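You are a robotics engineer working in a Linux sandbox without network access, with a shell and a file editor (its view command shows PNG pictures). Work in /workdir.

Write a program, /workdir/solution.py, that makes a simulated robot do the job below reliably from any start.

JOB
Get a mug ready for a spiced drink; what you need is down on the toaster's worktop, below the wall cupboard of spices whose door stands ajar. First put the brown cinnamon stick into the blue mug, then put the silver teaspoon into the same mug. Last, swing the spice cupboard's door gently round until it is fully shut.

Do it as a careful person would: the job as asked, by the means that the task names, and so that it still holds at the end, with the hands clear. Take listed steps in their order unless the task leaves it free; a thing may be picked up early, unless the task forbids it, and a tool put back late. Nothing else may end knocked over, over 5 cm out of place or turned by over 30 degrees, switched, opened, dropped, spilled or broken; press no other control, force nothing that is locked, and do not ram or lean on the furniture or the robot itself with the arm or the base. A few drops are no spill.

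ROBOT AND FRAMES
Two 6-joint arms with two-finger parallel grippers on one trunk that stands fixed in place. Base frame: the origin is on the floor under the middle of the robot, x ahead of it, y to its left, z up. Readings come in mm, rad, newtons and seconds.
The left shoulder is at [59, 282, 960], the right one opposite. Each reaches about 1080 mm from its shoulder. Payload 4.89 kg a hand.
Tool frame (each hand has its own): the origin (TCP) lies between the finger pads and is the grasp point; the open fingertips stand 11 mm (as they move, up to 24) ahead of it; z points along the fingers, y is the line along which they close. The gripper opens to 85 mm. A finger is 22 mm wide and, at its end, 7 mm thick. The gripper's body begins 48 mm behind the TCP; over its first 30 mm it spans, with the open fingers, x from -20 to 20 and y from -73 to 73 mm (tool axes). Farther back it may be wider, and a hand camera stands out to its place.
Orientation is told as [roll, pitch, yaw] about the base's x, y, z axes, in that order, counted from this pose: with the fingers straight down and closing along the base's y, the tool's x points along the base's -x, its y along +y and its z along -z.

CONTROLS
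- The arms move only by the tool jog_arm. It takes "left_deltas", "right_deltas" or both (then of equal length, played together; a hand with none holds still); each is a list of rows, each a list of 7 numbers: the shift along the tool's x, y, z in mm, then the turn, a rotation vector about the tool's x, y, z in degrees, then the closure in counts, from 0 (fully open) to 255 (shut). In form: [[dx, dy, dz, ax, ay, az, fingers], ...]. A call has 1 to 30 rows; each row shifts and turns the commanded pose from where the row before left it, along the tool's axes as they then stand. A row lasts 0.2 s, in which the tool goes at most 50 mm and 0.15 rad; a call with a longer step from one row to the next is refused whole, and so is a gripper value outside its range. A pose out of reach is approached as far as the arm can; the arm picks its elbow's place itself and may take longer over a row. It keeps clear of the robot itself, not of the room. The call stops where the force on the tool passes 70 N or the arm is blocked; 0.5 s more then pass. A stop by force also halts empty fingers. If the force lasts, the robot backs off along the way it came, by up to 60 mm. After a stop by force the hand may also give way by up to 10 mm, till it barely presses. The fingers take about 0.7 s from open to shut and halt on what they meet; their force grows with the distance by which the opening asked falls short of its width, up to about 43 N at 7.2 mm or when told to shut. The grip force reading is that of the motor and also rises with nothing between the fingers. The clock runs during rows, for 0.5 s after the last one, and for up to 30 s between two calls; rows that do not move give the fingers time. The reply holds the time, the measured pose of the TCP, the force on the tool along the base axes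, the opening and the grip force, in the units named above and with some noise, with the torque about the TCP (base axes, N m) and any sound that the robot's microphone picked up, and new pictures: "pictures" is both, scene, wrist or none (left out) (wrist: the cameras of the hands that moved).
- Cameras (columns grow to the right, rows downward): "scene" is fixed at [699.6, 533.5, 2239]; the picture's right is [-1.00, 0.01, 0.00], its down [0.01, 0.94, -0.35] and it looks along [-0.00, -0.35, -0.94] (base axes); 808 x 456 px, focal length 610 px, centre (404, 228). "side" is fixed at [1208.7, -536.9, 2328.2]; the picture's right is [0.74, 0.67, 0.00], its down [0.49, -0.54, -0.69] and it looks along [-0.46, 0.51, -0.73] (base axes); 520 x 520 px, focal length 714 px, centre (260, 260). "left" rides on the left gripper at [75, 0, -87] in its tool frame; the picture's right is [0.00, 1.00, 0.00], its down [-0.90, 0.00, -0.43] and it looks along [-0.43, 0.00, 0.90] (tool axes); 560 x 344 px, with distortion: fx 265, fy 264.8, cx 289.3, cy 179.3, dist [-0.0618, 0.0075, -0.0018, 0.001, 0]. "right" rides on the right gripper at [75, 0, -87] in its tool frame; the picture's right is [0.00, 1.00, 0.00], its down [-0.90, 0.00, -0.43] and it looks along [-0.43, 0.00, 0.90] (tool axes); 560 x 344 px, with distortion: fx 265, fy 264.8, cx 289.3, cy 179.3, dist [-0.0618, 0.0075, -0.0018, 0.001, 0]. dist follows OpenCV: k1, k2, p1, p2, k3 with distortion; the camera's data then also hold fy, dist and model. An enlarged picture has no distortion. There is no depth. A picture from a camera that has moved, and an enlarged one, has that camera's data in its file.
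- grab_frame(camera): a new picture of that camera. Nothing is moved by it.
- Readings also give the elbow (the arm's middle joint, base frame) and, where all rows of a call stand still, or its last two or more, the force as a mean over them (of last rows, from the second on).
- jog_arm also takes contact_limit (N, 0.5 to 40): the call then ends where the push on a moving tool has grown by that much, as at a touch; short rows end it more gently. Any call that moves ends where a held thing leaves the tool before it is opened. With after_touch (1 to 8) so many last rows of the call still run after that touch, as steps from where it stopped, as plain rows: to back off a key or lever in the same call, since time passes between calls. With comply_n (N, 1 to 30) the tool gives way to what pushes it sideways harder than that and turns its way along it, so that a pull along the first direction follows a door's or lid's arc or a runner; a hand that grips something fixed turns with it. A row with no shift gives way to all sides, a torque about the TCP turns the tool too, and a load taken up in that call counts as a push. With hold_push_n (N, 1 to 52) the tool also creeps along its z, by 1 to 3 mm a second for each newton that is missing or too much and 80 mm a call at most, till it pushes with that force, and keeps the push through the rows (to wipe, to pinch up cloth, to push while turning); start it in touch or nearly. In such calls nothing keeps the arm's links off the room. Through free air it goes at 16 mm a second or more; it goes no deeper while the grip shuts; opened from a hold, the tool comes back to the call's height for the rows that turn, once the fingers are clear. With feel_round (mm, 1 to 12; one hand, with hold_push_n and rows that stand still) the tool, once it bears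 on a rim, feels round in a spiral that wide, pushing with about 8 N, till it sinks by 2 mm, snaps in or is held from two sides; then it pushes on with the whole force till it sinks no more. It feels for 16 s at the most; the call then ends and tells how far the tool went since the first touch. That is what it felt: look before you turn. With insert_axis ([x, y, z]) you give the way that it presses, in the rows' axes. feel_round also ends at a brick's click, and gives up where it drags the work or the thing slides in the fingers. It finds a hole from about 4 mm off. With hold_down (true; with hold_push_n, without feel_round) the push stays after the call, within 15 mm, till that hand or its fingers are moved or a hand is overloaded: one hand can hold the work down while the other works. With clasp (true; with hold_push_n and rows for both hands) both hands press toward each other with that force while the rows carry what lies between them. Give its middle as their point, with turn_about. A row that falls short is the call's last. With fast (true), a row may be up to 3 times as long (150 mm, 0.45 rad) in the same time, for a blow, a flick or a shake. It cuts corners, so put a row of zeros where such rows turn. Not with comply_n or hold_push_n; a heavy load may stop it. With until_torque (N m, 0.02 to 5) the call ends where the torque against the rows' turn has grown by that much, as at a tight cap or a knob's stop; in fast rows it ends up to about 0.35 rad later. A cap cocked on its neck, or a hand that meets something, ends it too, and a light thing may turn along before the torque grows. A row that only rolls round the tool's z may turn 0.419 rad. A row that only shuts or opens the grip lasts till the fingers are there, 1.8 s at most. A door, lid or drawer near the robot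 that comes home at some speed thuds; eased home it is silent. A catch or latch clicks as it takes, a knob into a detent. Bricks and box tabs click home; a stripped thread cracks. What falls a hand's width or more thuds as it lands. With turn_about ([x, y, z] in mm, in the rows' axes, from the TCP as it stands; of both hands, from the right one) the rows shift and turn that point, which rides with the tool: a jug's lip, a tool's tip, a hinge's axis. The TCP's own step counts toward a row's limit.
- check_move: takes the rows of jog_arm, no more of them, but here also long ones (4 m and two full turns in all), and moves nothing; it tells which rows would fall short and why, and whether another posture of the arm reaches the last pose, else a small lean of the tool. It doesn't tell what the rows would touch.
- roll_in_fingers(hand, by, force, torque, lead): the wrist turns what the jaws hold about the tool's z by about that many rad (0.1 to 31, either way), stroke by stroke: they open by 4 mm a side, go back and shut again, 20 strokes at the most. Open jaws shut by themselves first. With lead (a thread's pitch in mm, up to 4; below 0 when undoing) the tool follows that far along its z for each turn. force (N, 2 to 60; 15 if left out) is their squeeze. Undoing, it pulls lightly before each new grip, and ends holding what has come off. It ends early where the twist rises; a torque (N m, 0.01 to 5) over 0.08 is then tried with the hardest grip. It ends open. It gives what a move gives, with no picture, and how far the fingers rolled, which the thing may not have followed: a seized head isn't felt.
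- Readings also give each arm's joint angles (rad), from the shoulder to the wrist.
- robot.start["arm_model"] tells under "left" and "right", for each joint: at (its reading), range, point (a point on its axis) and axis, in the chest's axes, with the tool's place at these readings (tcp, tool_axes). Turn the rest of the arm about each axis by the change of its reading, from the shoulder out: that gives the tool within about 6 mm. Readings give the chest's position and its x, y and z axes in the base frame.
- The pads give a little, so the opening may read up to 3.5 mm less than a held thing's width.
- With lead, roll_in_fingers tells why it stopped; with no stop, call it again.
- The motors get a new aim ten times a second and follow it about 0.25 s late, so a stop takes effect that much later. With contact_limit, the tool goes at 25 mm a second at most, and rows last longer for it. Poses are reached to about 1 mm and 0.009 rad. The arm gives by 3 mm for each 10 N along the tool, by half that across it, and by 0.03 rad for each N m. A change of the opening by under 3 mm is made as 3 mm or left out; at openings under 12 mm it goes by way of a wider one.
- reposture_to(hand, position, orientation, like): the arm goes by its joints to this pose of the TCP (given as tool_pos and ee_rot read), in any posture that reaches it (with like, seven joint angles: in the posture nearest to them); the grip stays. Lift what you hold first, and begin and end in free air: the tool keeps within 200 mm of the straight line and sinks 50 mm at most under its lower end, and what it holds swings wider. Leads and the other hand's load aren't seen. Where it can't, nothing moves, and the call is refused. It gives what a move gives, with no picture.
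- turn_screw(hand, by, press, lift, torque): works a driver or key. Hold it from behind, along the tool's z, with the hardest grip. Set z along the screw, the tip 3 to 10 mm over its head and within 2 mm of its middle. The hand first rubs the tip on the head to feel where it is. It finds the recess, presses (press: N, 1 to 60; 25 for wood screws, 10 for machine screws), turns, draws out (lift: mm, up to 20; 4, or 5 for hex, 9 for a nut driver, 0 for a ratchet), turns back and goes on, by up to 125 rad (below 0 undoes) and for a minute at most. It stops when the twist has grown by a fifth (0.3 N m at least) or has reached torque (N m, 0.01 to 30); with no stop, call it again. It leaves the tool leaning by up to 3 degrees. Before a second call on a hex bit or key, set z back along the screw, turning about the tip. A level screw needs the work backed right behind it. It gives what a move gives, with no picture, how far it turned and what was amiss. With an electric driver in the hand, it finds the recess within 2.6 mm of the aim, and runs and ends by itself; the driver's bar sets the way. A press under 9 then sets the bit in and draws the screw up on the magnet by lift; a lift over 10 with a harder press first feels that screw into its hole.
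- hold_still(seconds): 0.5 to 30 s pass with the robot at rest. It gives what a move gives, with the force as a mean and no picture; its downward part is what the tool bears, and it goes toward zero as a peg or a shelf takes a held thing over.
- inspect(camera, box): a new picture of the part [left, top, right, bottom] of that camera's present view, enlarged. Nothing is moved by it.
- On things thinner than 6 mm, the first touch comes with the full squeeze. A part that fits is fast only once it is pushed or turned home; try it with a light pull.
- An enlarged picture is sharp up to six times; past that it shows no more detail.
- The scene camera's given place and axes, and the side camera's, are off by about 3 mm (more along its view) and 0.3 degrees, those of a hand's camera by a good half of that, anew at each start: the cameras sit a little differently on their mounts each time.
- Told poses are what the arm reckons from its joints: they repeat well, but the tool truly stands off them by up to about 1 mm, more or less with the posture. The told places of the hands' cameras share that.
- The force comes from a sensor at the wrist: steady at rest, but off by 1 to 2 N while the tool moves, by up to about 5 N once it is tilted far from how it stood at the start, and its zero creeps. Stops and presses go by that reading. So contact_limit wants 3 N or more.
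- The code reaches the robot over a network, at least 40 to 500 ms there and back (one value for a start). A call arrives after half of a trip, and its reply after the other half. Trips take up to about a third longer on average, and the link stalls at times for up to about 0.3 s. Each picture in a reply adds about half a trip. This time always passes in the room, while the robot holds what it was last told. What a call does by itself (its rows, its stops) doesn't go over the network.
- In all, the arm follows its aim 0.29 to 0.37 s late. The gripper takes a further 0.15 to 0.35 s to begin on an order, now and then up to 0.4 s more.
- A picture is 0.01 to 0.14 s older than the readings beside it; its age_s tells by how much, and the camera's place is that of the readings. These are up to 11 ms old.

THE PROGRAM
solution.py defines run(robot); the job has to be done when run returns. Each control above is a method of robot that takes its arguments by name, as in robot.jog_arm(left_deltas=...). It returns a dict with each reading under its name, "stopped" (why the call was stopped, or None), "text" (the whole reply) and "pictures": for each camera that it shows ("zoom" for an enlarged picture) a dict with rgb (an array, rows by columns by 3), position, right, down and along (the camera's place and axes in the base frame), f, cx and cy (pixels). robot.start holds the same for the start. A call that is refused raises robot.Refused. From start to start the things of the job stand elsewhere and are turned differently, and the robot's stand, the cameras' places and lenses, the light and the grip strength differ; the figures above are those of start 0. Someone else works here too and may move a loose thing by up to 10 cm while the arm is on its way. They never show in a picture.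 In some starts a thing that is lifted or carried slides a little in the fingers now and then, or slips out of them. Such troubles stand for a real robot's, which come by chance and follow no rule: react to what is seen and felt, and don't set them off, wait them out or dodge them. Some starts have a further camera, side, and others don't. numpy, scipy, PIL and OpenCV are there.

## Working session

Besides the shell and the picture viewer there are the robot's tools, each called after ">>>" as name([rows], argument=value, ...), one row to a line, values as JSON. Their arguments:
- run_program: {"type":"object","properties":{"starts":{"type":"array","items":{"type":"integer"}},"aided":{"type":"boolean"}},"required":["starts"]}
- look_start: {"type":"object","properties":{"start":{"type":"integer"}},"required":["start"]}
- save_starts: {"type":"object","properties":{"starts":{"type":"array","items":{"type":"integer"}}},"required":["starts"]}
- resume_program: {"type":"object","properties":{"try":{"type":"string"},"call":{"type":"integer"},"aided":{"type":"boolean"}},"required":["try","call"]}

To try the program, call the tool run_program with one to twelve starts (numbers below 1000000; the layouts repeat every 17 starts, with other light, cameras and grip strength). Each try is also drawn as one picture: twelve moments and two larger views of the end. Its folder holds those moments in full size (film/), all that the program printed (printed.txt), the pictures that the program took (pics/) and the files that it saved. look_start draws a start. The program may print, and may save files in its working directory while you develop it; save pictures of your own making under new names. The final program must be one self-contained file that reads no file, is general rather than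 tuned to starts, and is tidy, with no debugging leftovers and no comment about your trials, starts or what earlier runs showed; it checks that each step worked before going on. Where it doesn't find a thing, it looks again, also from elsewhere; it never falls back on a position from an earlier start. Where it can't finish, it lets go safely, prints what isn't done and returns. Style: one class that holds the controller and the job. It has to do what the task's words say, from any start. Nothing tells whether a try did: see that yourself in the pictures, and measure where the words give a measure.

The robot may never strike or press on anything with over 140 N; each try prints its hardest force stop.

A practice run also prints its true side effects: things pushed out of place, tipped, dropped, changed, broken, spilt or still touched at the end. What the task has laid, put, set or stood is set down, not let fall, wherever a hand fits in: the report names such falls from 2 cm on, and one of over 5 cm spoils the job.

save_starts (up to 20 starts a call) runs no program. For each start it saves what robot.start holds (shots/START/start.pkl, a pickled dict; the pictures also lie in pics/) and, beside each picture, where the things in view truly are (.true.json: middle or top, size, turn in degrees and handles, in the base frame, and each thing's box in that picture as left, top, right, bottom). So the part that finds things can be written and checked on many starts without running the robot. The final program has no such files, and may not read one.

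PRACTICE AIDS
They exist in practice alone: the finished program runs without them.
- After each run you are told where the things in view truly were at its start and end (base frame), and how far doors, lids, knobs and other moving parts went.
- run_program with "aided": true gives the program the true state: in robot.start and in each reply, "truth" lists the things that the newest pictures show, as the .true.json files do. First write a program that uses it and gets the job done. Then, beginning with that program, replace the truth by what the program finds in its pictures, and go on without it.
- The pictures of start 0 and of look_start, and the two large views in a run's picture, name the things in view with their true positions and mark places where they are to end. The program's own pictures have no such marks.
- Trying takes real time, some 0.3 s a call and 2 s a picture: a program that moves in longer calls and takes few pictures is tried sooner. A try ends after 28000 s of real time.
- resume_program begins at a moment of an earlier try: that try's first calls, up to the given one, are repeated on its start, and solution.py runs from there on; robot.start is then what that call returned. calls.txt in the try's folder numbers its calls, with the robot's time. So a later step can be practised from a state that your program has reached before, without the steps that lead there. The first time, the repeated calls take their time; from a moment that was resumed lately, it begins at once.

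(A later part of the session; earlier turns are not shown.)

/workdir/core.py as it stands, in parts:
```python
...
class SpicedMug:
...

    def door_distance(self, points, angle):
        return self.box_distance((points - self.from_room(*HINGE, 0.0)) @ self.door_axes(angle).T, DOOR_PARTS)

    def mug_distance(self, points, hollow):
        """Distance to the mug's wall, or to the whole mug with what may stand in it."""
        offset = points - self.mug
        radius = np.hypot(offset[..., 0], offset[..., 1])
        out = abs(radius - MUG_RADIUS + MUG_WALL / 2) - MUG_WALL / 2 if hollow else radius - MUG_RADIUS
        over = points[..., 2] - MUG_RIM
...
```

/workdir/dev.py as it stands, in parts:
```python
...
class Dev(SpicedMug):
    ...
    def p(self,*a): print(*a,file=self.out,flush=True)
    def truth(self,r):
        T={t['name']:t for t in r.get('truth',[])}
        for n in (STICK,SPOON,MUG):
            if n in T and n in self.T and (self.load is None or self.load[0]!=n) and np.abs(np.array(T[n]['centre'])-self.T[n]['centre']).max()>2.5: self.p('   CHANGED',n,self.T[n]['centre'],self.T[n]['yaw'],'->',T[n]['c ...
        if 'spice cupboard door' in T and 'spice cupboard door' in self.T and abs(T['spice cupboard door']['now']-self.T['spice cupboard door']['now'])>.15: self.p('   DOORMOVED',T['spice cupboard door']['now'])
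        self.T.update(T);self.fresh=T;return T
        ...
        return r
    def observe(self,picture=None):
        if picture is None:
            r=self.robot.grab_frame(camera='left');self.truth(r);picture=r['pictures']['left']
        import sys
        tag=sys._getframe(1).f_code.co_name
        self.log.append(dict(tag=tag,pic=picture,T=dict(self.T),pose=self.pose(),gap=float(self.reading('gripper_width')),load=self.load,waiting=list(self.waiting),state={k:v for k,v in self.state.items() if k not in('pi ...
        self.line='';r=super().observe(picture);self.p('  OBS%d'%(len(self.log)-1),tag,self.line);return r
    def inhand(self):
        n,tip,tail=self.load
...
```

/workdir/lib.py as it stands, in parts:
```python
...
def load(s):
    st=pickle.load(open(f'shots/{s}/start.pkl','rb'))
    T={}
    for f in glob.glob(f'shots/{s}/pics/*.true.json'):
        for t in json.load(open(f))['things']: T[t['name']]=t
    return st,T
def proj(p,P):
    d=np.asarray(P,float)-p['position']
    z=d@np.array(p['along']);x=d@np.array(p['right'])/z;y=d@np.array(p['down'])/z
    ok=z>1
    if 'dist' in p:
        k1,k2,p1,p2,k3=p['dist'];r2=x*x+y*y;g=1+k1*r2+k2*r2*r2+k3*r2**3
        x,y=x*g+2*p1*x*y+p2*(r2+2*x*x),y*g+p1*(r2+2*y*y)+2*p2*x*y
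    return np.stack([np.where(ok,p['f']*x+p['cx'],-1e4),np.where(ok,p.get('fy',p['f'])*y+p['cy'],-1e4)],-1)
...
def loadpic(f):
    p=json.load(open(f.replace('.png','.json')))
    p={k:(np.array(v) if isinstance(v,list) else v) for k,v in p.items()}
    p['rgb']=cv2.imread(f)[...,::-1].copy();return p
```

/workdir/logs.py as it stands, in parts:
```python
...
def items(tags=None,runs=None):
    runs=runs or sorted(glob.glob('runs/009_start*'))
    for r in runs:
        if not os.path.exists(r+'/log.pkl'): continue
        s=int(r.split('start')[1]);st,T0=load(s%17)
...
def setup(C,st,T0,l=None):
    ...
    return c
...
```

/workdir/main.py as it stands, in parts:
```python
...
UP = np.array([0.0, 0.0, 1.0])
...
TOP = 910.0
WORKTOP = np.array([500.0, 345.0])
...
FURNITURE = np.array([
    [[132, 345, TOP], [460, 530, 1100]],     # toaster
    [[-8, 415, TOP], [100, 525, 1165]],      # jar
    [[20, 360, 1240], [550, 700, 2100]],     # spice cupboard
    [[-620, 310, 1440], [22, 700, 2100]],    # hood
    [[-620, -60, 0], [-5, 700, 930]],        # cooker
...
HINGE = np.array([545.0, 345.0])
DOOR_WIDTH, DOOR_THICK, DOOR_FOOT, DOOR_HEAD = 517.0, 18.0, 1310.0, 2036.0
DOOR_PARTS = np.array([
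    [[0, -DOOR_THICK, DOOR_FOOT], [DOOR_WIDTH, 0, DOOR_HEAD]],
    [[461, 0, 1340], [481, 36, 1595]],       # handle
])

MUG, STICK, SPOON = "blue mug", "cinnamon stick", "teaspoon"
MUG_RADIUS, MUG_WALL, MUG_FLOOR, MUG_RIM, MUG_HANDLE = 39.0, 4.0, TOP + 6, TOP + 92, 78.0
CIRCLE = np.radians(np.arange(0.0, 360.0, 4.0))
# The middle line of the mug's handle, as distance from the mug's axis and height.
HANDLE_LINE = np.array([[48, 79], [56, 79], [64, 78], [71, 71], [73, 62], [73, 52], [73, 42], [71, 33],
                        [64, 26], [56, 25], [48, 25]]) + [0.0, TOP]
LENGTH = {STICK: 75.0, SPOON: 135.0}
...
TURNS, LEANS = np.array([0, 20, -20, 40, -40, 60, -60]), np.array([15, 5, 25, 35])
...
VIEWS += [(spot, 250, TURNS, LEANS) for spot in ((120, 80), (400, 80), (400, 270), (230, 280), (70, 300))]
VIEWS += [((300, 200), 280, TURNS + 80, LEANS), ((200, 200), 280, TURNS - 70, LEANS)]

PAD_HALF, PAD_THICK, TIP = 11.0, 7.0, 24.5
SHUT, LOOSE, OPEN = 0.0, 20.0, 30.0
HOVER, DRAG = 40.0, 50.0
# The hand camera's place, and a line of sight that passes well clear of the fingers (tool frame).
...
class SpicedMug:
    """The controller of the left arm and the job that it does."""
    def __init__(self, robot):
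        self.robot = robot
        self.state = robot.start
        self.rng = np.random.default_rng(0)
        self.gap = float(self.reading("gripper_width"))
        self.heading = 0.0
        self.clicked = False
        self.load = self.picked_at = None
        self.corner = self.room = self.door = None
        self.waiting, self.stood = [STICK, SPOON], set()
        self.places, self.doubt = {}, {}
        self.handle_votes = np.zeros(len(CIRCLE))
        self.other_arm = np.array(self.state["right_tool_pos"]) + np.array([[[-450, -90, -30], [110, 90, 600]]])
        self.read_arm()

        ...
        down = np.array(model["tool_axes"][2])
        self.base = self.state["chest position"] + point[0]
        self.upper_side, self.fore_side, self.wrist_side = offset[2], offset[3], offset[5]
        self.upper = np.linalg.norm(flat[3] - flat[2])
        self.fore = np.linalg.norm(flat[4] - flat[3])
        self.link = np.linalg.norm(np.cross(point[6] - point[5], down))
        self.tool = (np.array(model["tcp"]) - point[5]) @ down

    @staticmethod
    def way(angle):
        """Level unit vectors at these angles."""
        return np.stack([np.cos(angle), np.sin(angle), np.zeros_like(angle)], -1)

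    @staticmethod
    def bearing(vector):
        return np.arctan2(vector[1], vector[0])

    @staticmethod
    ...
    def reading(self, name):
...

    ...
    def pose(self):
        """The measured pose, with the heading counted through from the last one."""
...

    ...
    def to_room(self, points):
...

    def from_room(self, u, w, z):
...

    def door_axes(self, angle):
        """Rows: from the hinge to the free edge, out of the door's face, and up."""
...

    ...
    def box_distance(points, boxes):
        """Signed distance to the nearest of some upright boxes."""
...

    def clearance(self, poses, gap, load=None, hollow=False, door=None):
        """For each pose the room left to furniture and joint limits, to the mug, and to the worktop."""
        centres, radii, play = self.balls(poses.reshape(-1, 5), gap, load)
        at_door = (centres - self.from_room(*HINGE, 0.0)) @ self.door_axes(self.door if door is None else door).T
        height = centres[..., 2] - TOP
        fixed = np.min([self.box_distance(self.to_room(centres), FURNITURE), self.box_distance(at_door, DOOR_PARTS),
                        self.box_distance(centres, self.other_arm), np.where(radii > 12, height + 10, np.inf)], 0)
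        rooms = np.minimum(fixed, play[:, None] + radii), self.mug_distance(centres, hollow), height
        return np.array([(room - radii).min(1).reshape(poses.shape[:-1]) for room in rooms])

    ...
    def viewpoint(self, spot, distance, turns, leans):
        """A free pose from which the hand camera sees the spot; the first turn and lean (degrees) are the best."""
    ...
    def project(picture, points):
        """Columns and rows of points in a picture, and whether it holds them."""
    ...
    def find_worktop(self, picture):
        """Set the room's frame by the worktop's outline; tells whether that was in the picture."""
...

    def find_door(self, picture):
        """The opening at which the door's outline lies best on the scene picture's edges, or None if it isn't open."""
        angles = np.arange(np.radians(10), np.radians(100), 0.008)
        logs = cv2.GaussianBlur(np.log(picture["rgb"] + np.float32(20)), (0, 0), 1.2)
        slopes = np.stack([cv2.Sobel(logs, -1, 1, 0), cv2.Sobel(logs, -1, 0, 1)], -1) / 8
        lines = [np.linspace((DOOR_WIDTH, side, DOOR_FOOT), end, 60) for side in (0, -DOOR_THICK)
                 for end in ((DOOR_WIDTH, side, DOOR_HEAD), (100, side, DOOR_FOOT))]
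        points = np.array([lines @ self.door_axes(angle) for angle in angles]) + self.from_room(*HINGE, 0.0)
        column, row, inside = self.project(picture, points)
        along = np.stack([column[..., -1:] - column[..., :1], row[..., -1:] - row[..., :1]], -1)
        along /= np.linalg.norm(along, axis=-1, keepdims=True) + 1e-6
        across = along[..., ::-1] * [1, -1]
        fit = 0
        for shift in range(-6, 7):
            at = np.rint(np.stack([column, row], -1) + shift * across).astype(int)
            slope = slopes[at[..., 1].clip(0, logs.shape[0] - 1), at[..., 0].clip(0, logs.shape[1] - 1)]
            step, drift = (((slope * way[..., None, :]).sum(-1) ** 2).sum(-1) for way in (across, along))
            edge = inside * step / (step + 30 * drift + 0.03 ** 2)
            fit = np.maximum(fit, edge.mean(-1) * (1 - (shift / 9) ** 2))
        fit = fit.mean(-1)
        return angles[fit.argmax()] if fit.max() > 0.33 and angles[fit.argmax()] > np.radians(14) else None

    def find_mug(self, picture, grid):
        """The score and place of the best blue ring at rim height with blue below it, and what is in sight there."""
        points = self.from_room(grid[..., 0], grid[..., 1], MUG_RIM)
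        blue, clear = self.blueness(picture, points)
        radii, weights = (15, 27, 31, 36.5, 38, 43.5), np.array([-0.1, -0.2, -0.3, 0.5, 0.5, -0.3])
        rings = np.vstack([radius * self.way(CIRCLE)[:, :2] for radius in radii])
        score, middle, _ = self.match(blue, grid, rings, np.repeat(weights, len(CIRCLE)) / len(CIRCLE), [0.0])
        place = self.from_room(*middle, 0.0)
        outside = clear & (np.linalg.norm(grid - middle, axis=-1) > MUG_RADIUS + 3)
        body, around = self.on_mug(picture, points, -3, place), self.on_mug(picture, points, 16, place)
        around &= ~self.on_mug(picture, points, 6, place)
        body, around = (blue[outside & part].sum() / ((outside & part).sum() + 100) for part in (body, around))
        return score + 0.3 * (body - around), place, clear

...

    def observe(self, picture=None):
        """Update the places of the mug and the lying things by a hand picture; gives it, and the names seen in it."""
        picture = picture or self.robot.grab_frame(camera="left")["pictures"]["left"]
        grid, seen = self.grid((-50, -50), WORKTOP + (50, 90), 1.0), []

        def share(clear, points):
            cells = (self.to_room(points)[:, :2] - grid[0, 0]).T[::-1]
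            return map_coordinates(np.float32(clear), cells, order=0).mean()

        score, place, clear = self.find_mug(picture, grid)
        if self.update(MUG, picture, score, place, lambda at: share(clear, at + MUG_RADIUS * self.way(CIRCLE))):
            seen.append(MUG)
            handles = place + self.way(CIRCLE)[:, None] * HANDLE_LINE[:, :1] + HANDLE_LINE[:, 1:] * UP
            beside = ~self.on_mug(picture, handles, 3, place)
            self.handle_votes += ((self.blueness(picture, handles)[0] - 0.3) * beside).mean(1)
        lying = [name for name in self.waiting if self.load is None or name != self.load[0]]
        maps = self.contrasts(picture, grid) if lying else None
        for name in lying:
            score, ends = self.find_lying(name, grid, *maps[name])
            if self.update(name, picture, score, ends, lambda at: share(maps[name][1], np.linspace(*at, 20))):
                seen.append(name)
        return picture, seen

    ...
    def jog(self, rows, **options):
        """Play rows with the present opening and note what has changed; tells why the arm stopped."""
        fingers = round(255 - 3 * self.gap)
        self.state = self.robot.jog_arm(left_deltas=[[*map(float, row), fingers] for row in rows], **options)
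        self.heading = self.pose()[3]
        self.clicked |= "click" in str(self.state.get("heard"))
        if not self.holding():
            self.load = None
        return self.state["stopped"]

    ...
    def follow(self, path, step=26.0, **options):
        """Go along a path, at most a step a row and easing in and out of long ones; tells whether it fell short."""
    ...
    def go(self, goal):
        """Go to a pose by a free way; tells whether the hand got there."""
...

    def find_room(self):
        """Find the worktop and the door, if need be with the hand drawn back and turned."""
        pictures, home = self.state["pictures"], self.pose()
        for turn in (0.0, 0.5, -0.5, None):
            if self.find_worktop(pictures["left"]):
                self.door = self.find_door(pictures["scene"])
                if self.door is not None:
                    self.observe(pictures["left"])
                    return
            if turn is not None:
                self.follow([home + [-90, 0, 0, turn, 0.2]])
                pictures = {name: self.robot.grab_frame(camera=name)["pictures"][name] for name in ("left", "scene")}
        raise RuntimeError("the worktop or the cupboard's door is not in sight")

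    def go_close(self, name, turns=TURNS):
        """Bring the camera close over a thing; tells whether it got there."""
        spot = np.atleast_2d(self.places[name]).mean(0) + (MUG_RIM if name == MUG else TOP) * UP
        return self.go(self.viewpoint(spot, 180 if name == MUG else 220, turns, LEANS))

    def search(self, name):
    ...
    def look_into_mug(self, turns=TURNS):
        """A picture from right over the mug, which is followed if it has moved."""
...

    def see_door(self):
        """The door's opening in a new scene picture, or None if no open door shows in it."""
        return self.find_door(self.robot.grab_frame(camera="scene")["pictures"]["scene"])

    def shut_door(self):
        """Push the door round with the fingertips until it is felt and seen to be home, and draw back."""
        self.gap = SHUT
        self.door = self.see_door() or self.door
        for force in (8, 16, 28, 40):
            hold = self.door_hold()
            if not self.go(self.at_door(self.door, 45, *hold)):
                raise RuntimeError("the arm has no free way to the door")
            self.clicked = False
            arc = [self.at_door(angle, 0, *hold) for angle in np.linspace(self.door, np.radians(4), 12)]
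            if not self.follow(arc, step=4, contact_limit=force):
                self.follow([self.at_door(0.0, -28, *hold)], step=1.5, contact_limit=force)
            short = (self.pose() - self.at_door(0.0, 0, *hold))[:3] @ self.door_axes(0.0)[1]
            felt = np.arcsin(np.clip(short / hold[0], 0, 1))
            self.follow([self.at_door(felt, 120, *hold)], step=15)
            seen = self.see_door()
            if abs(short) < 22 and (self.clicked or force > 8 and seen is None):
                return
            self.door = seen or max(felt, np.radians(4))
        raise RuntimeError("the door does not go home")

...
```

```bash
cd /workdir && cat logs.py && time python t19.py && cat > t21.py <<'E'
from logs import *
from main import *
O=np.load('t19.npy')
np.set_printoptions(suppress=True,linewidth=200,precision=2)
A=[]
for s in O[:,0].astype(int):
    st,T=load(s);c=setup(SpicedMug,st,T);p=st['pictures']['scene']
    side=st['pictures'].get('side')
    A.append([s,*c.to_room(np.array(p['position'])),*(c.room@p['along']),p['f'],*p['rgb'].shape[:2],side is not None,T['spice cupboard door']['now'],*(c.to_room(np.array(side['position'])) if side else [np.nan]*3)])
A=np.array(A);print(np.nanpercentile(A,[0,5,25,50,75,95,100],axis=0));print(A[:,10].mean());print(A[np.argsort(O[:,9])[:8]])
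E
python t21.py
```

```text
from lib import *
import os
def items(tags=None,runs=None):
    runs=runs or sorted(glob.glob('runs/009_start*'))
    for r in runs:
        if not os.path.exists(r+'/log.pkl'): continue
        s=int(r.split('start')[1]);st,T0=load(s%17)
        for k,l in enumerate(pickle.load(open(r+'/log.pkl','rb'))):
            if (tags is None or l['tag'] in tags): yield s,k,st,T0,l
class R:
    def __init__(s,st): s.start=st
def setup(C,st,T0,l=None):
    c=C(R(st));c.room=np.array([U,W,Z]);c.corner=piv(T0)-545*U-345*W;c.door=np.radians(35)
    if l: c.state=l['state'];c.load=l['load']
    return c
def truemug(T):
    m=T['blue mug'];a=np.radians(m['yaw']);return np.array([*m['centre'][:2],0])-19.5*np.array([np.cos(a),np.sin(a),0]),a
97 s ok score marks du dw ang fit angle fit35 fitother
[[   1.      1.      0.43  112.     -8.81    2.29   -1.61    0.53   35.21    0.53    0.29]
 [2057.      1.      0.43  115.     -7.81    7.17   -1.86    0.58   35.21    0.58    0.25]
 [   0.      1.      0.44  115.     -2.78   -0.34   -0.07    0.49   33.84    0.49    0.21]
 [  17.      1.      0.44  115.     -4.93    3.48   -0.47    0.52   34.75    0.52    0.24]]

[[   9.      1.      0.49   74.      1.02    2.94   -0.21    0.57   35.21    0.57    0.24]
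 [  26.      1.      0.5    74.     -2.05   -7.25   -0.29    0.45   36.13    0.45    0.29]
 [2049.      1.      0.48   74.     -6.67    1.92   -1.03    0.58   34.29    0.58    0.25]
 [2032.      1.      0.51   74.      3.35   -4.56    0.53    0.51   35.21    0.51    0.18]]

[[1709.      1.      0.48   75.     -0.42   -0.71    0.31    0.21   31.54    0.2     0.17]
 [1712.      1.      0.71  156.      0.79    1.03   -0.1     0.32   37.5     0.32    0.14]
 [2051.      1.      0.65  154.      4.69   -4.04    0.42    0.4    35.21    0.4     0.31]
 [2054.      1.      0.67  161.     -1.59    3.68   -0.21    0.43   36.59    0.43    0.23]]

[[   3.      1.      0.46  114.      2.86  -13.94    1.17    0.43   34.75    0.43    0.24]
 [  34.      1.      0.48  117.     -4.2    13.32   -1.2     0.62   34.75    0.62    0.26]
 [2021.      1.      0.62  125.     -0.2    12.27   -1.49    0.52   36.13    0.52    0.26]]
[[2052.      1.      0.74  180.     -1.22    3.17   -0.51    0.44   36.59    0.44    0.43]
 [1709.      1.      0.48   75.     -0.42   -0.71    0.31    0.21   31.54    0.2     0.17]
 [2051.      1.      0.65  154.      4.69   -4.04    0.42    0.4    35.21    0.4     0.31]]
[[   0.      1.      0.43   74.     -9.86  -13.94   -1.86    0.21   31.54    0.2     0.14]
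 [   4.8     1.      0.45   75.     -5.49   -7.06   -1.26    0.43   34.2     0.43    0.17]
 [2009.      1.      0.61  136.      0.45    0.89   -0.1     0.51   35.21    0.51    0.26]
 [2052.2     1.      0.72  177.      4.84    6.57    0.72    0.61   36.13    0.61    0.31]
 [2057.      1.      0.74  181.      6.42   13.32    1.17    0.63   37.5     0.63    0.43]]
[[    0.    -720.79  -449.65  2239.      -0.32    -0.29    -1.     352.2    456.     808.       1.      35.   -1303.16  -731.36  1801.4 ]
 [    4.8    -75.49  -416.78  2246.76    -0.03    -0.04    -0.99   473.78   456.     808.       1.      35.   -1236.47  -368.78  1820.78]
 [   24.       9.65  -316.78  2276.5      0.05     0.23    -0.95   498.     456.     808.       1.      35.    -844.96   -45.25  1967.4 ]
 [ 2009.      61.76  -214.82  2294.6      0.08     0.36    -0.92   524.     456.     808.       1.      35.    -628.23    85.42  2054.  ]
 [ 2033.     101.5   -115.68  2308.6      0.14     0.46    -0.87   593.6    456.     808.       1.      35.    -418.72   155.57  2139.6 ]
 [ 2052.2    193.75    69.64  2322.94     0.28     0.56    -0.83   626.4    456.     808.       1.      35.     897.51   230.35  2316.24]
 [ 2057.     504.2    286.38  2332.1      0.71     0.6     -0.7    626.4    456.     808.       1.      35.    1089.19   290.91  2346.7 ]]
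1.0
[[1709.    149.37   74.96 2321.1     0.     -0.02   -1.    608.4   456.    808.      1.     35.   -951.59  -45.54 2006.6 ]
 [1712.    504.2    68.31 2300.7    -0.26   -0.2    -0.94  559.6   456.    808.      1.     35.   -882.08  -94.82 2089.5 ]
 [2051.     62.82 -415.21 2252.5     0.24    0.46   -0.86  506.3   456.    808.      1.     35.   -395.66  142.27 2090.8 ]
 [2054.    306.78  183.   2309.2    -0.16   -0.08   -0.98  511.9   456.    808.      1.     35.    891.91 -351.78 2054.  ]
 [   3.     67.21 -428.5  2242.1     0.08    0.6    -0.79  593.6   456.    808.      1.     35.   -408.96   91.5  2115.  ]
 [  24.     43.8  -246.42 2299.3     0.11    0.41   -0.91  547.2   456.    808.      1.     35.   -685.86  154.58 2297.6 ]
 [  15.     10.29 -296.2  2278.3     0.14    0.45   -0.88  529.8   456.    808.      1.     35.   -957.39   86.98 1986.4 ]
 [2052.    322.61 -155.42 2332.1    -0.17    0.23   -0.96  626.4   456.    808.      1.     35.   -675.11   85.42 2319.6 ]]
real	0m12.735s
user	0m22.812s
sys	0m0.525s
```

```bash
cd /workdir && cat > t22.py <<'E'
from logs import *
from main import *
import sys
out=[]
cam=sys.argv[1]
for s in map(int,sys.argv[2:]):
    st,T=load(s);c=setup(SpicedMug,st,T);p=st['pictures'][cam];im=p['rgb'][...,::-1].copy()
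    for x,y,z in product((0,517),(0,-18),(1310,2036)):
        q=np.array([x,y,z])@c.door_axes(c.door)+c.from_room(*HINGE,0.)
        X,Y=proj(p,q);cv2.circle(im,(int(X),int(Y)),2,(0,0,255) if z>2000 else (0,255,0),-1)
    cv2.putText(im,str(s),(5,20),0,.6,(0,255,255),2)
    out.append(im)
n=2 if cam=='scene' else 3
cv2.imwrite('v3.png',np.vstack([np.hstack(out[i:i+n]) for i in range(0,len(out),n)]))
E
python - <<'E'
import sys;sys.path.insert(0,'/workdir')
import os;os.chdir('/workdir')
from logs import *
from main import *
for s in sorted(map(int,os.listdir('shots'))):
    st,T=load(s);c=setup(SpicedMug,st,T);p=st['pictures']['scene'];q=c.to_room(np.array(p['position']))
    if q[0]<-100 or q[0]>200 or q[1]>0: print(s,q.round())
st,T=load(0);c=setup(SpicedMug,st,T);print(T['spice cupboard door'],c.to_room(c.base),c.to_room(c.pose()[:3]))
E
python t22.py scene 1709 1712 2051 2052 2054 0
```

```text
0 [ -28.  286. 2239.]
4 [1.000e+00 1.900e+01 2.305e+03]
17 [-208.  -86. 2241.]
23 [-162. -151. 2250.]
29 [ 368. -184. 2325.]
1709 [ 149.   75. 2321.]
1712 [ 504.   68. 2301.]
2016 [-721.  -29. 2302.]
2036 [ 434.  262. 2259.]
2037 [ 165.   76. 2327.]
2052 [ 323. -155. 2332.]
2054 [ 307.  183. 2309.]
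{'name': 'spice cupboard door', 'centre': [891.0, 225.0, 1673.0], 'handles': [[677.0, 224.0, 1467.0]], 'moves': 'turns', 'axis': [0.0, 0.0, 1.0], 'pivot': [1146.0, 170.0, 0.0], 'now': 35.0, 'shut_open': [0.0, 100.0]} [-399.83608102 -246.14126907  960.        ] [  18.20544802  -23.11979029 1230.        ]
```

View /workdir/v3.png

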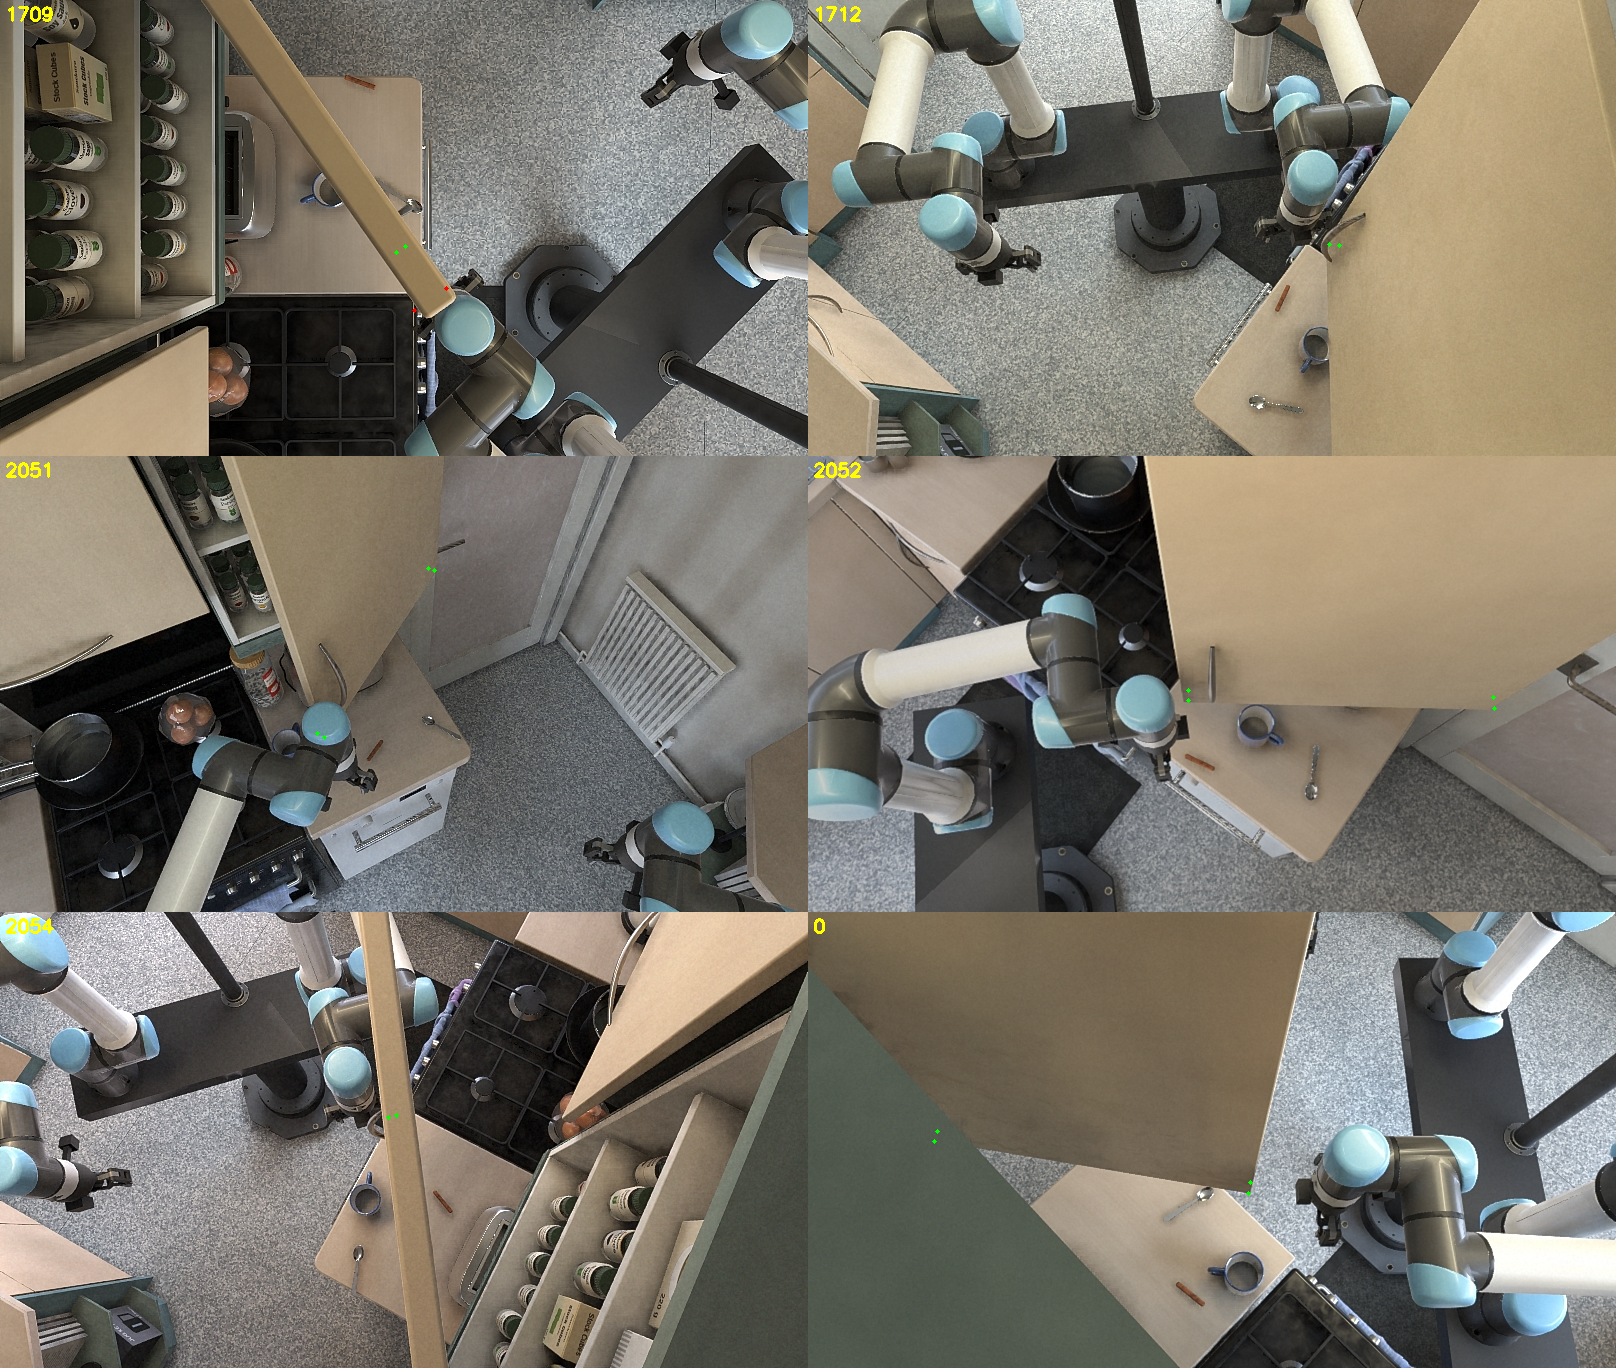

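```bash
cd /workdir && cat > t23.py <<'E'
from logs import *
from main import *
import sys,time
from multiprocessing import Pool
OPENINGS=np.arange(np.radians(10),np.radians(100),0.008)
def door_fit(self,picture,tol=10.0,n=21):
    W_,T_=DOOR_WIDTH,DOOR_THICK
    logs = cv2.GaussianBlur(np.log(picture["rgb"] + np.float32(20)), (0, 0), 1.2)
    gx,gy=cv2.Sobel(logs, -1, 1, 0)/8, cv2.Sobel(logs, -1, 0, 1)/8
    tensor=np.dstack([(gx*gx).sum(-1),(gx*gy).sum(-1),(gy*gy).sum(-1)])
    lines=[];faces=[]
    for side,out in ((0,1),(-T_,-1)):
        for a,b,nrm in (((W_,side,DOOR_FOOT),(W_,side,DOOR_HEAD),(1,0,0)),((100,side,DOOR_FOOT),(W_,side,DOOR_FOOT),(0,0,-1)),((100,side,DOOR_HEAD),(W_,side,DOOR_HEAD),(0,0,1))):
            lines.append(np.linspace(a,b,60));faces.append([nrm,(0,out,0)])
    lines=np.array(lines);faces=np.array(faces,float)
    axes=np.array([self.door_axes(a) for a in OPENINGS])[:,None]
    points=lines@axes+self.from_room(*HINGE,0.0)
    rays=picture['position']-points
    front=(np.einsum('alk,alfk->alf',rays[:,:,0],faces@axes)>0)
    column,row,inside=self.project(picture,points)
    at=np.stack([column,row],-1)
    along=np.gradient(at,axis=2);length=np.linalg.norm(along,axis=-1);along/=length[...,None]+1e-6
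    cx,cy=along[...,0],along[...,1]
    reach=(tol*picture['f']/np.linalg.norm(rays,axis=-1))
    weight=inside*np.minimum(length,8)
    best=0
    for t in np.linspace(-1,1,n):
        J=cv2.remap(tensor,np.float32(column+t*reach*cy).reshape(len(OPENINGS),-1),np.float32(row-t*reach*cx).reshape(len(OPENINGS),-1),cv2.INTER_LINEAR).reshape(*column.shape,3)
        drift=J[...,0]*cx*cx+2*J[...,1]*cx*cy+J[...,2]*cy*cy;step=J[...,0]+J[...,2]-drift
        edge=step/(step+30*drift+0.03**2)
        best=np.maximum(best,(edge*weight).sum(-1)*(1-0.35*t*t))
    return best,weight.sum(-1),front.sum(-1)
def one(s):
    cv2.setNumThreads(1);st,T=load(s);c=SpicedMug(R(st));c.find_worktop(st['pictures']['left'])
    return s,{k:door_fit(c,st['pictures'][k]) for k in ('scene','side')}
if __name__=='__main__':
    S=sorted(int(x) for x in os.listdir('shots'))
    with Pool(2) as P: O=dict(P.map(one,S))
    pickle.dump(O,open('t23.pkl','wb'))
E
time python t23.py; cat > t24.py <<'E'
import pickle,numpy as np
O=pickle.load(open('t23.pkl','rb'));A=np.degrees(np.arange(np.radians(10),np.radians(100),0.008))
np.set_printoptions(suppress=True,linewidth=200,precision=2)
for name,vis in (('sil',lambda f:f==1),('vis',lambda f:f>=1)):
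  for base in (0.0,0.1,0.2,0.3):
    for cams in (['scene'],['side'],['scene','side']):
        R=[]
        for s,d in O.items():
            ev=sum(((d[k][0]-base*d[k][1])*vis(d[k][2])).sum(1) for k in cams)
            R.append((s,ev[abs(A-35)<3].max(),ev[abs(A-35)>7].max(),A[ev.argmax()]))
        R=np.array(R);print(name,base,cams,'true',np.percentile(R[:,1],[0,5,50]).round(),'other',np.percentile(R[:,2],[50,95,100]).round(),'ratio',np.sort(R[:,2]/R[:,1])[-4:],'wrong',(abs(R[:,3]-35)>3.5).sum())
E
python t24.py
```

```text
sil 0.0 ['scene'] true [254. 268. 307.] other [166. 205. 228.] ratio [0.67 0.72 0.73 0.75] wrong 0
sil 0.0 ['side'] true [274. 284. 333.] other [164. 296. 334.] ratio [1.01 1.02 1.02 1.07] wrong 5
sil 0.0 ['scene', 'side'] true [532. 552. 624.] other [293. 439. 485.] ratio [0.77 0.79 0.8  0.85] wrong 0
sil 0.1 ['scene'] true [210. 222. 260.] other [125. 153. 177.] ratio [0.62 0.66 0.67 0.72] wrong 0
sil 0.1 ['side'] true [234. 245. 288.] other [109. 235. 272.] ratio [0.94 0.95 0.96 1.  ] wrong 1
sil 0.1 ['scene', 'side'] true [448. 466. 532.] other [200. 340. 382.] ratio [0.7  0.73 0.73 0.78] wrong 0
sil 0.2 ['scene'] true [163. 177. 213.] other [ 84. 107. 126.] ratio [0.56 0.58 0.58 0.66] wrong 0
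sil 0.2 ['side'] true [193. 204. 245.] other [ 58. 184. 219.] ratio [0.9  0.9  0.91 0.95] wrong 0
sil 0.2 ['scene', 'side'] true [365. 381. 440.] other [101. 243. 290.] ratio [0.63 0.63 0.64 0.69] wrong 0
sil 0.3 ['scene'] true [117. 132. 170.] other [43. 66. 84.] ratio [0.44 0.45 0.47 0.58] wrong 0
sil 0.3 ['side'] true [153. 160. 199.] other [ 14. 124. 178.] ratio [0.84 0.88 0.88 0.94] wrong 0
sil 0.3 ['scene', 'side'] true [282. 294. 349.] other [ 11. 149. 208.] ratio [0.53 0.55 0.56 0.57] wrong 0
vis 0.0 ['scene'] true [314. 421. 514.] other [311. 359. 401.] ratio [0.8  0.87 0.89 0.94] wrong 0
vis 0.0 ['side'] true [275. 305. 568.] other [247. 403. 440.] ratio [0.94 1.03 1.05 1.28] wrong 3
vis 0.0 ['scene', 'side'] true [ 698.  823. 1057.] other [493. 660. 726.] ratio [0.66 0.66 0.67 0.67] wrong 0
vis 0.1 ['scene'] true [275. 351. 442.] other [247. 292. 334.] ratio [0.69 0.7  0.76 0.85] wrong 0
vis 0.1 ['side'] true [236. 257. 496.] other [172. 331. 368.] ratio [0.8  0.93 0.93 1.19] wrong 1
vis 0.1 ['scene', 'side'] true [601. 705. 915.] other [357. 520. 590.] ratio [0.6  0.61 0.62 0.63] wrong 0
vis 0.2 ['scene'] true [236. 293. 367.] other [184. 225. 267.] ratio [0.65 0.66 0.7  0.84] wrong 0
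vis 0.2 ['side'] true [197. 215. 423.] other [105. 253. 295.] ratio [0.75 0.75 0.8  1.07] wrong 1
vis 0.2 ['scene', 'side'] true [504. 587. 774.] other [215. 387. 453.] ratio [0.54 0.55 0.55 0.57] wrong 0
vis 0.3 ['scene'] true [197. 232. 294.] other [121. 166. 201.] ratio [0.6  0.61 0.62 0.81] wrong 0
vis 0.3 ['side'] true [155. 175. 351.] other [ 32. 178. 223.] ratio [0.64 0.64 0.67 0.89] wrong 0
vis 0.3 ['scene', 'side'] true [402. 470. 629.] other [ 83. 253. 316.] ratio [0.44 0.46 0.47 0.49] wrong 0
real	0m10.689s
user	0m19.495s
sys	0m0.347s
```

```bash
cd /workdir && cp main.py main_v3.py && python - <<'E'
import re
s=open('main.py').read()

s=s.replace('''    [[461, 0, 1340], [481, 36, 1595]],       # handle
])
''','''    [[461, 0, 1340], [481, 36, 1595]],       # handle
])
# The door's free edge, foot and head, outside and inside: first point, last point, and the two faces that meet there.
DOOR_EDGES = np.array([[(start, side, low), (DOOR_WIDTH, side, high), rim, (0, out, 0)]
                       for side, out in ((0, 1), (-DOOR_THICK, -1)) for start, low, high, rim in (
                           (DOOR_WIDTH, DOOR_FOOT, DOOR_HEAD, (1, 0, 0)), (100, DOOR_FOOT, DOOR_FOOT, -UP),
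                           (100, DOOR_HEAD, DOOR_HEAD, UP))])
OPENINGS = np.arange(np.radians(6), np.radians(100), 0.008)
''')

s=s.replace('''        self.gap = float(self.reading("gripper_width"))
''','''        self.gap = min(float(self.reading("gripper_width")), WIDEST)
''')
s=s.replace("SHUT, LOOSE, OPEN = 0.0, 20.0, 30.0","SHUT, LOOSE, OPEN, WIDEST = 0.0, 20.0, 30.0, 85.0")
s=s.replace("fingers = round(255 - 3 * self.gap)","fingers = round(255 * (1 - self.gap / WIDEST))")

a=s.index("    def find_door(self, picture):");b=s.index("    def find_mug(")
s=s[:a]+'''    def door_support(self, picture):
        """For each opening, the length in pixels by which the door's outline would lie on the picture's edges."""
        logs = cv2.GaussianBlur(np.log(picture["rgb"] + np.float32(20)), (0, 0), 1.2)
        right, down = cv2.Sobel(logs, -1, 1, 0) / 8, cv2.Sobel(logs, -1, 0, 1) / 8
        slopes = np.stack([right * right, 2 * right * down, down * down], -1).sum(2)
        edges = np.vstack([DOOR_EDGES @ self.door_axes(angle) for angle in OPENINGS])
        points = self.from_room(*HINGE, 0.0) + np.linspace(edges[:, 0], edges[:, 1], 60, axis=1)
        rays = picture["position"] - points
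        outline = (edges[:, 2:] * rays[:, :1]).sum(-1).prod(-1) < 0
        column, row, inside = self.project(picture, points)
        x, y = np.gradient(column, axis=1), np.gradient(row, axis=1)
        length = np.hypot(x, y) + 1e-6
        x, y, weight = x / length, y / length, inside * np.minimum(length, 8)
        slack, fit = np.float32(10 * picture["f"] / np.linalg.norm(rays, axis=-1)), 0
        for shift in np.linspace(-1, 1, 21, dtype=np.float32):
            xx, xy, yy = cv2.split(cv2.remap(slopes, column + shift * slack * y, row - shift * slack * x, cv2.INTER_LINEAR))
            across, along = xx * y * y - xy * x * y + yy * x * x, xx * x * x + xy * x * y + yy * y * y
            fit = np.maximum(fit, (weight * across / (across + 30 * along + 1e-3)).sum(1) * (1 - 0.35 * shift ** 2))
        return (outline * (fit - 0.3 * weight.sum(1))).reshape(len(OPENINGS), -1).sum(1)

    def find_door(self, pictures):
        """The door's opening, or None unless the pictures together show it open beyond doubt."""
        support = sum(self.door_support(picture) for picture in pictures)
        angle = OPENINGS[support.argmax()]
        rival = support[abs(OPENINGS - angle) > np.radians(8)].max()
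        return angle if support.max() > max(100, 1.6 * rival) and angle > np.radians(14) else None

'''+s[b:]

s=s.replace('''        at_door = (centres - self.from_room(*HINGE, 0.0)) @ self.door_axes(self.door if door is None else door).T
        height = centres[..., 2] - TOP
        fixed = np.min([self.box_distance(self.to_room(centres), FURNITURE), self.box_distance(at_door, DOOR_PARTS),
''','''        height = centres[..., 2] - TOP
        fixed = np.min([self.box_distance(self.to_room(centres), FURNITURE), self.door_distance(centres, door),
''')
s=s.replace('''    def clearance(self, poses,''','''    def door_distance(self, points, angle):
        """Distance to the door, at this opening or else at its own; an unseen door may be anywhere in its swing."""
        offset, angle = points - self.from_room(*HINGE, 0.0), self.door if angle is None else angle
        if angle is None:
            return np.maximum(np.hypot(offset[..., 0], offset[..., 1]) - DOOR_WIDTH, DOOR_FOOT - offset[..., 2])
        return self.box_distance(offset @ self.door_axes(angle).T, DOOR_PARTS)

    def clearance(self, poses,''')

a=s.index("    def find_room(self):");b=s.index("    def go_close(")
s=s[:a]+'''    def find_room(self):
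        """Find the worktop, if need be with the hand drawn back and turned, and then the door."""
        home, turns = self.pose(), [0.0, 0.5, -0.5]
        while not self.find_worktop(self.picture("left")):
            if not turns:
                raise RuntimeError("the worktop is not in sight")
            self.follow([home + [-90, 0, 0, turns.pop(0), 0.2]])
        self.observe()
        pictures, views = self.room_pictures(), list(DOOR_VIEWS)
        self.door = self.find_door(pictures)
        while self.door is None:
            if not views:
                raise RuntimeError("the cupboard's door is not in sight")
            spot, *view = views.pop(0)
            if self.go(self.viewpoint(self.from_room(*spot, DOOR_FOOT), *view)):
                pictures.append(self.picture("left"))
                self.door = self.find_door(pictures) or self.find_door(pictures[-1:])

'''+s[b:]

s=s.replace('''    def see_door(self):
        """The door's opening in a new scene picture, or None if no open door shows in it."""
        return self.find_door(self.robot.grab_frame(camera="scene")["pictures"]["scene"])

''','')
s=s.replace("self.door = self.see_door() or self.door","self.door = self.find_door(self.room_pictures()) or self.door")
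s=s.replace("seen = self.see_door()","seen = self.find_door(self.room_pictures())")
s=s.replace('''    @staticmethod
    def project(picture, points):''','''    def picture(self, camera):
        return self.robot.grab_frame(camera=camera)["pictures"][camera]

    def room_pictures(self):
        """New pictures of the cameras that are fixed in the room."""
        return [self.picture(camera) for camera in ("scene", "side") if camera in self.robot.start["pictures"]]

    @staticmethod
    def project(picture, points):''')
s=s.replace('''    def observe(self, picture=None):
        """Update the places of the mug and the lying things by a hand picture; gives it, and the names seen in it."""
        picture = picture or self.robot.grab_frame(camera="left")["pictures"]["left"]
        grid, seen = self.grid((-50, -50), WORKTOP + (50, 90), 1.0), []
''','''    def observe(self):
        """Update the places of the mug and the lying things by a new picture; gives it, and the names seen in it."""
        picture, grid, seen = self.picture("left"), self.grid((-50, -50), WORKTOP + (50, 90), 1.0), []
''')
s=s.replace('''((200, 200), 280, TURNS - 70, LEANS)]
''','''((200, 200), 280, TURNS - 70, LEANS)]
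# Views of the door's foot from below.
DOOR_VIEWS = [((250, 150), 430, TURNS + 40, LEANS + 80), ((200, 100), 380, TURNS + 70, LEANS + 70),
              ((300, 100), 480, TURNS + 30, LEANS + 65)]
''')
open('main.py','w').write(s)
E
awk 'length>120{print FILENAME": "FNR}' main.py; grep -n "see_door\|observe(" main.py sim.py | head -30
cat > t25.py <<'E'
from logs import *
from main import *
import sys
from multiprocessing import Pool
def stat(c,pics):
    sup=sum(c.door_support(p) for p in pics);a=OPENINGS[sup.argmax()]
    d=c.find_door(pics)
    return [np.degrees(a),sup.max(),sup[abs(OPENINGS-a)>np.radians(8)].max()/sup.max(),d is not None]
def one(s):
    cv2.setNumThreads(1);st,T=load(s);c=SpicedMug(R(st));c.find_worktop(st['pictures']['left']);P=st['pictures']
    return [s,*stat(c,[P['scene']]),*stat(c,[P['scene'],P['side']] if 'side' in P else [P['scene']]),'side' in P]
if __name__=='__main__':
    np.set_printoptions(suppress=True,linewidth=200,precision=2)
    S=sorted(int(x) for x in os.listdir('shots'))
    with Pool(2) as P: O=np.array(P.map(one,S))
    print(np.percentile(O,[0,5,50,95,100],axis=0),O.mean(0));print(O[np.argsort(-O[:,3])[:4]]);print(O[np.argsort(-O[:,7])[:4]])
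E
time python t25.py
```

```text
main.py: 613
main.py:699:    def observe(self):
main.py:808:        self.observe()
main.py:831:                self.observe()
main.py:833:                self.observe()
main.py:845:                picture, seen = self.observe()
main.py:864:        self.observe()
sim.py:40:    def find_room(s): s.observe()
sim.py:45:    def observe(s,picture=None):
[[   0.     33.04  113.53   -0.39    0.     33.5   277.43   -0.25    1.      1.  ]
 [   4.8    34.42  130.78    0.14    1.     33.96  288.4    -0.14    1.      1.  ]
 [2009.     35.34  165.05    0.33    1.     34.88  346.24    0.1     1.      1.  ]
 [2052.2    36.25  252.89    0.54    1.     35.79  461.16    0.5     1.      1.  ]
 [2057.     38.54  319.34    0.74    1.     35.79  480.14    0.57    1.      1.  ]] [1255.05   35.32  175.4     0.33    0.98   34.95  356.19    0.13    1.      1.  ]
[[   4.     35.34  156.08    0.74    0.     33.96  366.43    0.34    1.      1.  ]
 [2051.     35.79  138.79    0.66    0.     34.88  337.76    0.1     1.      1.  ]
 [2028.     34.42  193.86    0.57    1.     34.42  387.06    0.17    1.      1.  ]
 [2012.     34.88  136.06    0.56    1.     34.42  342.86    0.25    1.      1.  ]]
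[[2049.     35.79  197.83    0.18    1.     33.96  372.54    0.57    1.      1.  ]
 [2046.     34.88  147.77    0.41    1.     35.34  293.54    0.54    1.      1.  ]
 [  27.     34.88  152.49    0.22    1.     34.88  324.65    0.53    1.      1.  ]
 [2021.     36.25  130.13    0.37    1.     35.79  282.56    0.53    1.      1.  ]]
real	0m26.387s
user	0m45.907s
sys	0m3.023s
```

```bash
cd /workdir && sed -i 's/self\.picture(/self.grab(/g; s/def picture(self, camera)/def grab(self, camera)/' main.py && python - <<'E'
s=open('/workdir/main.py').read()
s=s.replace('''            xx, xy, yy = cv2.split(cv2.remap(slopes, column + shift * slack * y, row - shift * slack * x, cv2.INTER_LINEAR))
''','''            beside = column + shift * slack * y, row - shift * slack * x
            xx, xy, yy = cv2.split(cv2.remap(slopes, *beside, cv2.INTER_LINEAR))
''')
open('/workdir/main.py','w').write(s)
s=open('/workdir/dev.py').read()
s=s.replace('''    def observe(self,picture=None):
        if picture is None:
            r=self.robot.grab_frame(camera='left');self.truth(r);picture=r['pictures']['left']
        import sys
        tag=sys._getframe(1).f_code.co_name
        self.log.append(dict(tag=tag,pic=picture,T=dict(self.T),pose=self.pose(),gap=float(self.reading('gripper_width')),load=self.load,waiting=list(self.waiting),state={k:v for k,v in self.state.items() if k not in('pictures','arm_model')}))
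        self.line='';r=super().observe(picture);self.p('  OBS%d'%(len(self.log)-1),tag,self.line);return r
''','''    def grab(self,camera):
        r=self.robot.grab_frame(camera=camera);self.truth(r);picture=r['pictures'][camera]
        import sys
        f=sys._getframe(1)
        while f.f_code.co_name in('observe','<listcomp>'): f=f.f_back
        self.tag=f.f_code.co_name
        if camera=='left': self.log.append(dict(tag=self.tag,pic=picture,T=dict(self.T),pose=self.pose(),gap=float(self.reading('gripper_width')),load=self.load,waiting=list(self.waiting),state={k:v for k,v in self.state.items() if k not in('pictures','arm_model')}))
        return picture
    def observe(self):
        self.line='';r=super().observe();self.p('  OBS%d'%(len(self.log)-1),self.tag,self.line);return r
''')
s=s.replace('''    def see_door(self):
        r=super().see_door();self.p('DOOR',None if r is None else np.degrees(r).round(1));return r
''','''    def find_door(self,pics):
        r=super().find_door(pics);sup=sum(self.door_support(p) for p in pics)+0*OPENINGS;a=OPENINGS[sup.argmax()]
        self.p('DOOR',len(pics),None if r is None else np.degrees(r).round(1),'best %.1f %.0f rival %.0f'%(np.degrees(a),sup.max(),sup[abs(OPENINGS-a)>np.radians(8)].max()));return r
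''')
open('/workdir/dev.py','w').write(s)
E
awk 'length>120{print FILENAME": "FNR}' main.py; ls runs | tail -20 | tr '\n' ' '; ls runs/018_start1700/pics | tr '\n' ' '
cat > t26.py <<'E'
from logs import *
from main import *
from t25 import stat
np.set_printoptions(suppress=True,linewidth=200,precision=2)
for r in sorted(glob.glob('runs/01[89]_start*')):
    s=int(r.split('start')[1]);st,T=load(s%17);c=SpicedMug(R(st))
    L=sorted(glob.glob(r+'/pics/*_left.png'));c.find_worktop(loadpic(L[0]))
    print(s,*[np.array(stat(c,[loadpic(f)])) for f in sorted(glob.glob(r+'/pics/*_scene.png'))[:3]])
E
python t26.py
```

```text
016_start13 017_start15 017_start6 018_start1700 018_start1701 018_start1702 018_start1703 018_start1704 018_start1705 018_start1706 018_start1707 018_start1708 019_start1709 019_start1710 019_start1711 019_start1712 019_start1713 019_start1714 019_start1715 019_start1716 000_left.json 000_left.png 000_right.json 000_right.png 000_scene.json 000_scene.png 000_side.json 000_side.png 002_left.json 002_left.png 005_left.json 005_left.png 008_left.json 008_left.png 017_left.json 017_left.png 027_left.json 027_left.png 030_left.json 030_left.png 040_left.json 040_left.png 050_left.json 050_left.png 051_scene.json 051_scene.png 061_scene.json 061_scene.png 1700 [ 36.25 120.3    0.15   1.  ] [ 36.25 127.98   0.15   1.  ] [ 6.92 65.22  0.12  0.  ]
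1701 [ 35.34 223.17   0.18   1.  ] [ 34.88 234.79   0.19   1.  ] [ 6.   94.46  0.04  0.  ]
1702 [ 35.79 261.17   0.26   1.  ] [ 35.79 284.91   0.26   1.  ] [ 6.   31.57 -1.6   0.  ]
1703 [ 35.79 196.62   0.27   1.  ] [ 35.79 218.81   0.25   1.  ] [ 6.   88.83 -0.18  0.  ]
1704 [ 34.88 166.78   0.35   1.  ] [ 34.88 180.51   0.3    1.  ] [ 6.92 71.68 -0.54  0.  ]
1705 [ 35.79 162.79   0.27   1.  ] [ 35.79 166.63   0.26   1.  ] [ 6.92 79.34  0.54  0.  ]
1706 [ 35.34 147.15   0.33   1.  ] [ 35.34 177.45   0.27   1.  ] [  6.   100.38   0.65   0.  ]
1707 [ 34.88 176.99   0.39   1.  ] [ 35.34 211.48   0.32   1.  ] [ 6.   86.33 -0.12  0.  ]
1708 [ 35.34 314.84  -0.11   1.  ] [ 35.34 300.56  -0.11   1.  ] [ 99.97 -34.67   1.05   0.  ]
1709 [ 34.88 198.67   0.37   1.  ]
1710 [ 35.34 163.51   0.33   1.  ] [ 35.34 190.64   0.28   1.  ] [  6.   115.84   0.35   0.  ]
1711 [ 36.25 133.09   0.39   1.  ] [ 36.71 155.06   0.35   1.  ] [  6.   114.1    0.71   0.  ]
1712 [ 35.34 183.84  -0.41   1.  ] [ 35.34 140.61  -0.55   1.  ] [ 35.79 140.22  -0.57   1.  ]
1713 [ 36.71 142.58   0.36   1.  ] [ 35.34 173.02   0.27   1.  ] [  6.   119.31   0.04   0.  ]
1714 [ 34.88 183.4    0.36   1.  ] [ 34.88 184.11   0.38   1.  ] [ 6.   73.06 -0.64  0.  ]
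1715 [ 35.34 199.17   0.42   1.  ] [ 35.34 203.88   0.43   1.  ] [ 6.46 71.07 -0.64  0.  ]
1716 [ 35.34 148.     0.24   1.  ] [ 35.34 149.54   0.24   1.  ] [ 7.38 61.31  0.62  0.  ]
```

```bash
cd /workdir && cat > dev_door.py <<'E'

class Dev2(Dev):
    n=0
    def find_worktop(self,p):
        r=super().find_worktop(p);self.n+=1
        t=self.T.get('spice cupboard door');self.p('WORKTOP',r,(self.to_room(np.array(t['pivot']))[:2]-HINGE).round(),self.clearance(self.pose(),self.gap,door=np.radians(35)).round(),self.clearance(self.pose(),self.gap).round());return r and self.n>=4
    def find_door(self,pics):
        super().find_door(pics);return None
    def run(self):
        try: self.find_room()
        except RuntimeError as e: self.p(e)
        self.door=np.radians(35);self.gap=OPEN;self.look_into_mug()
Dev=Dev2
E
cat main.py dev.py dev_door.py > solution.py
```

```text
(no output)
```

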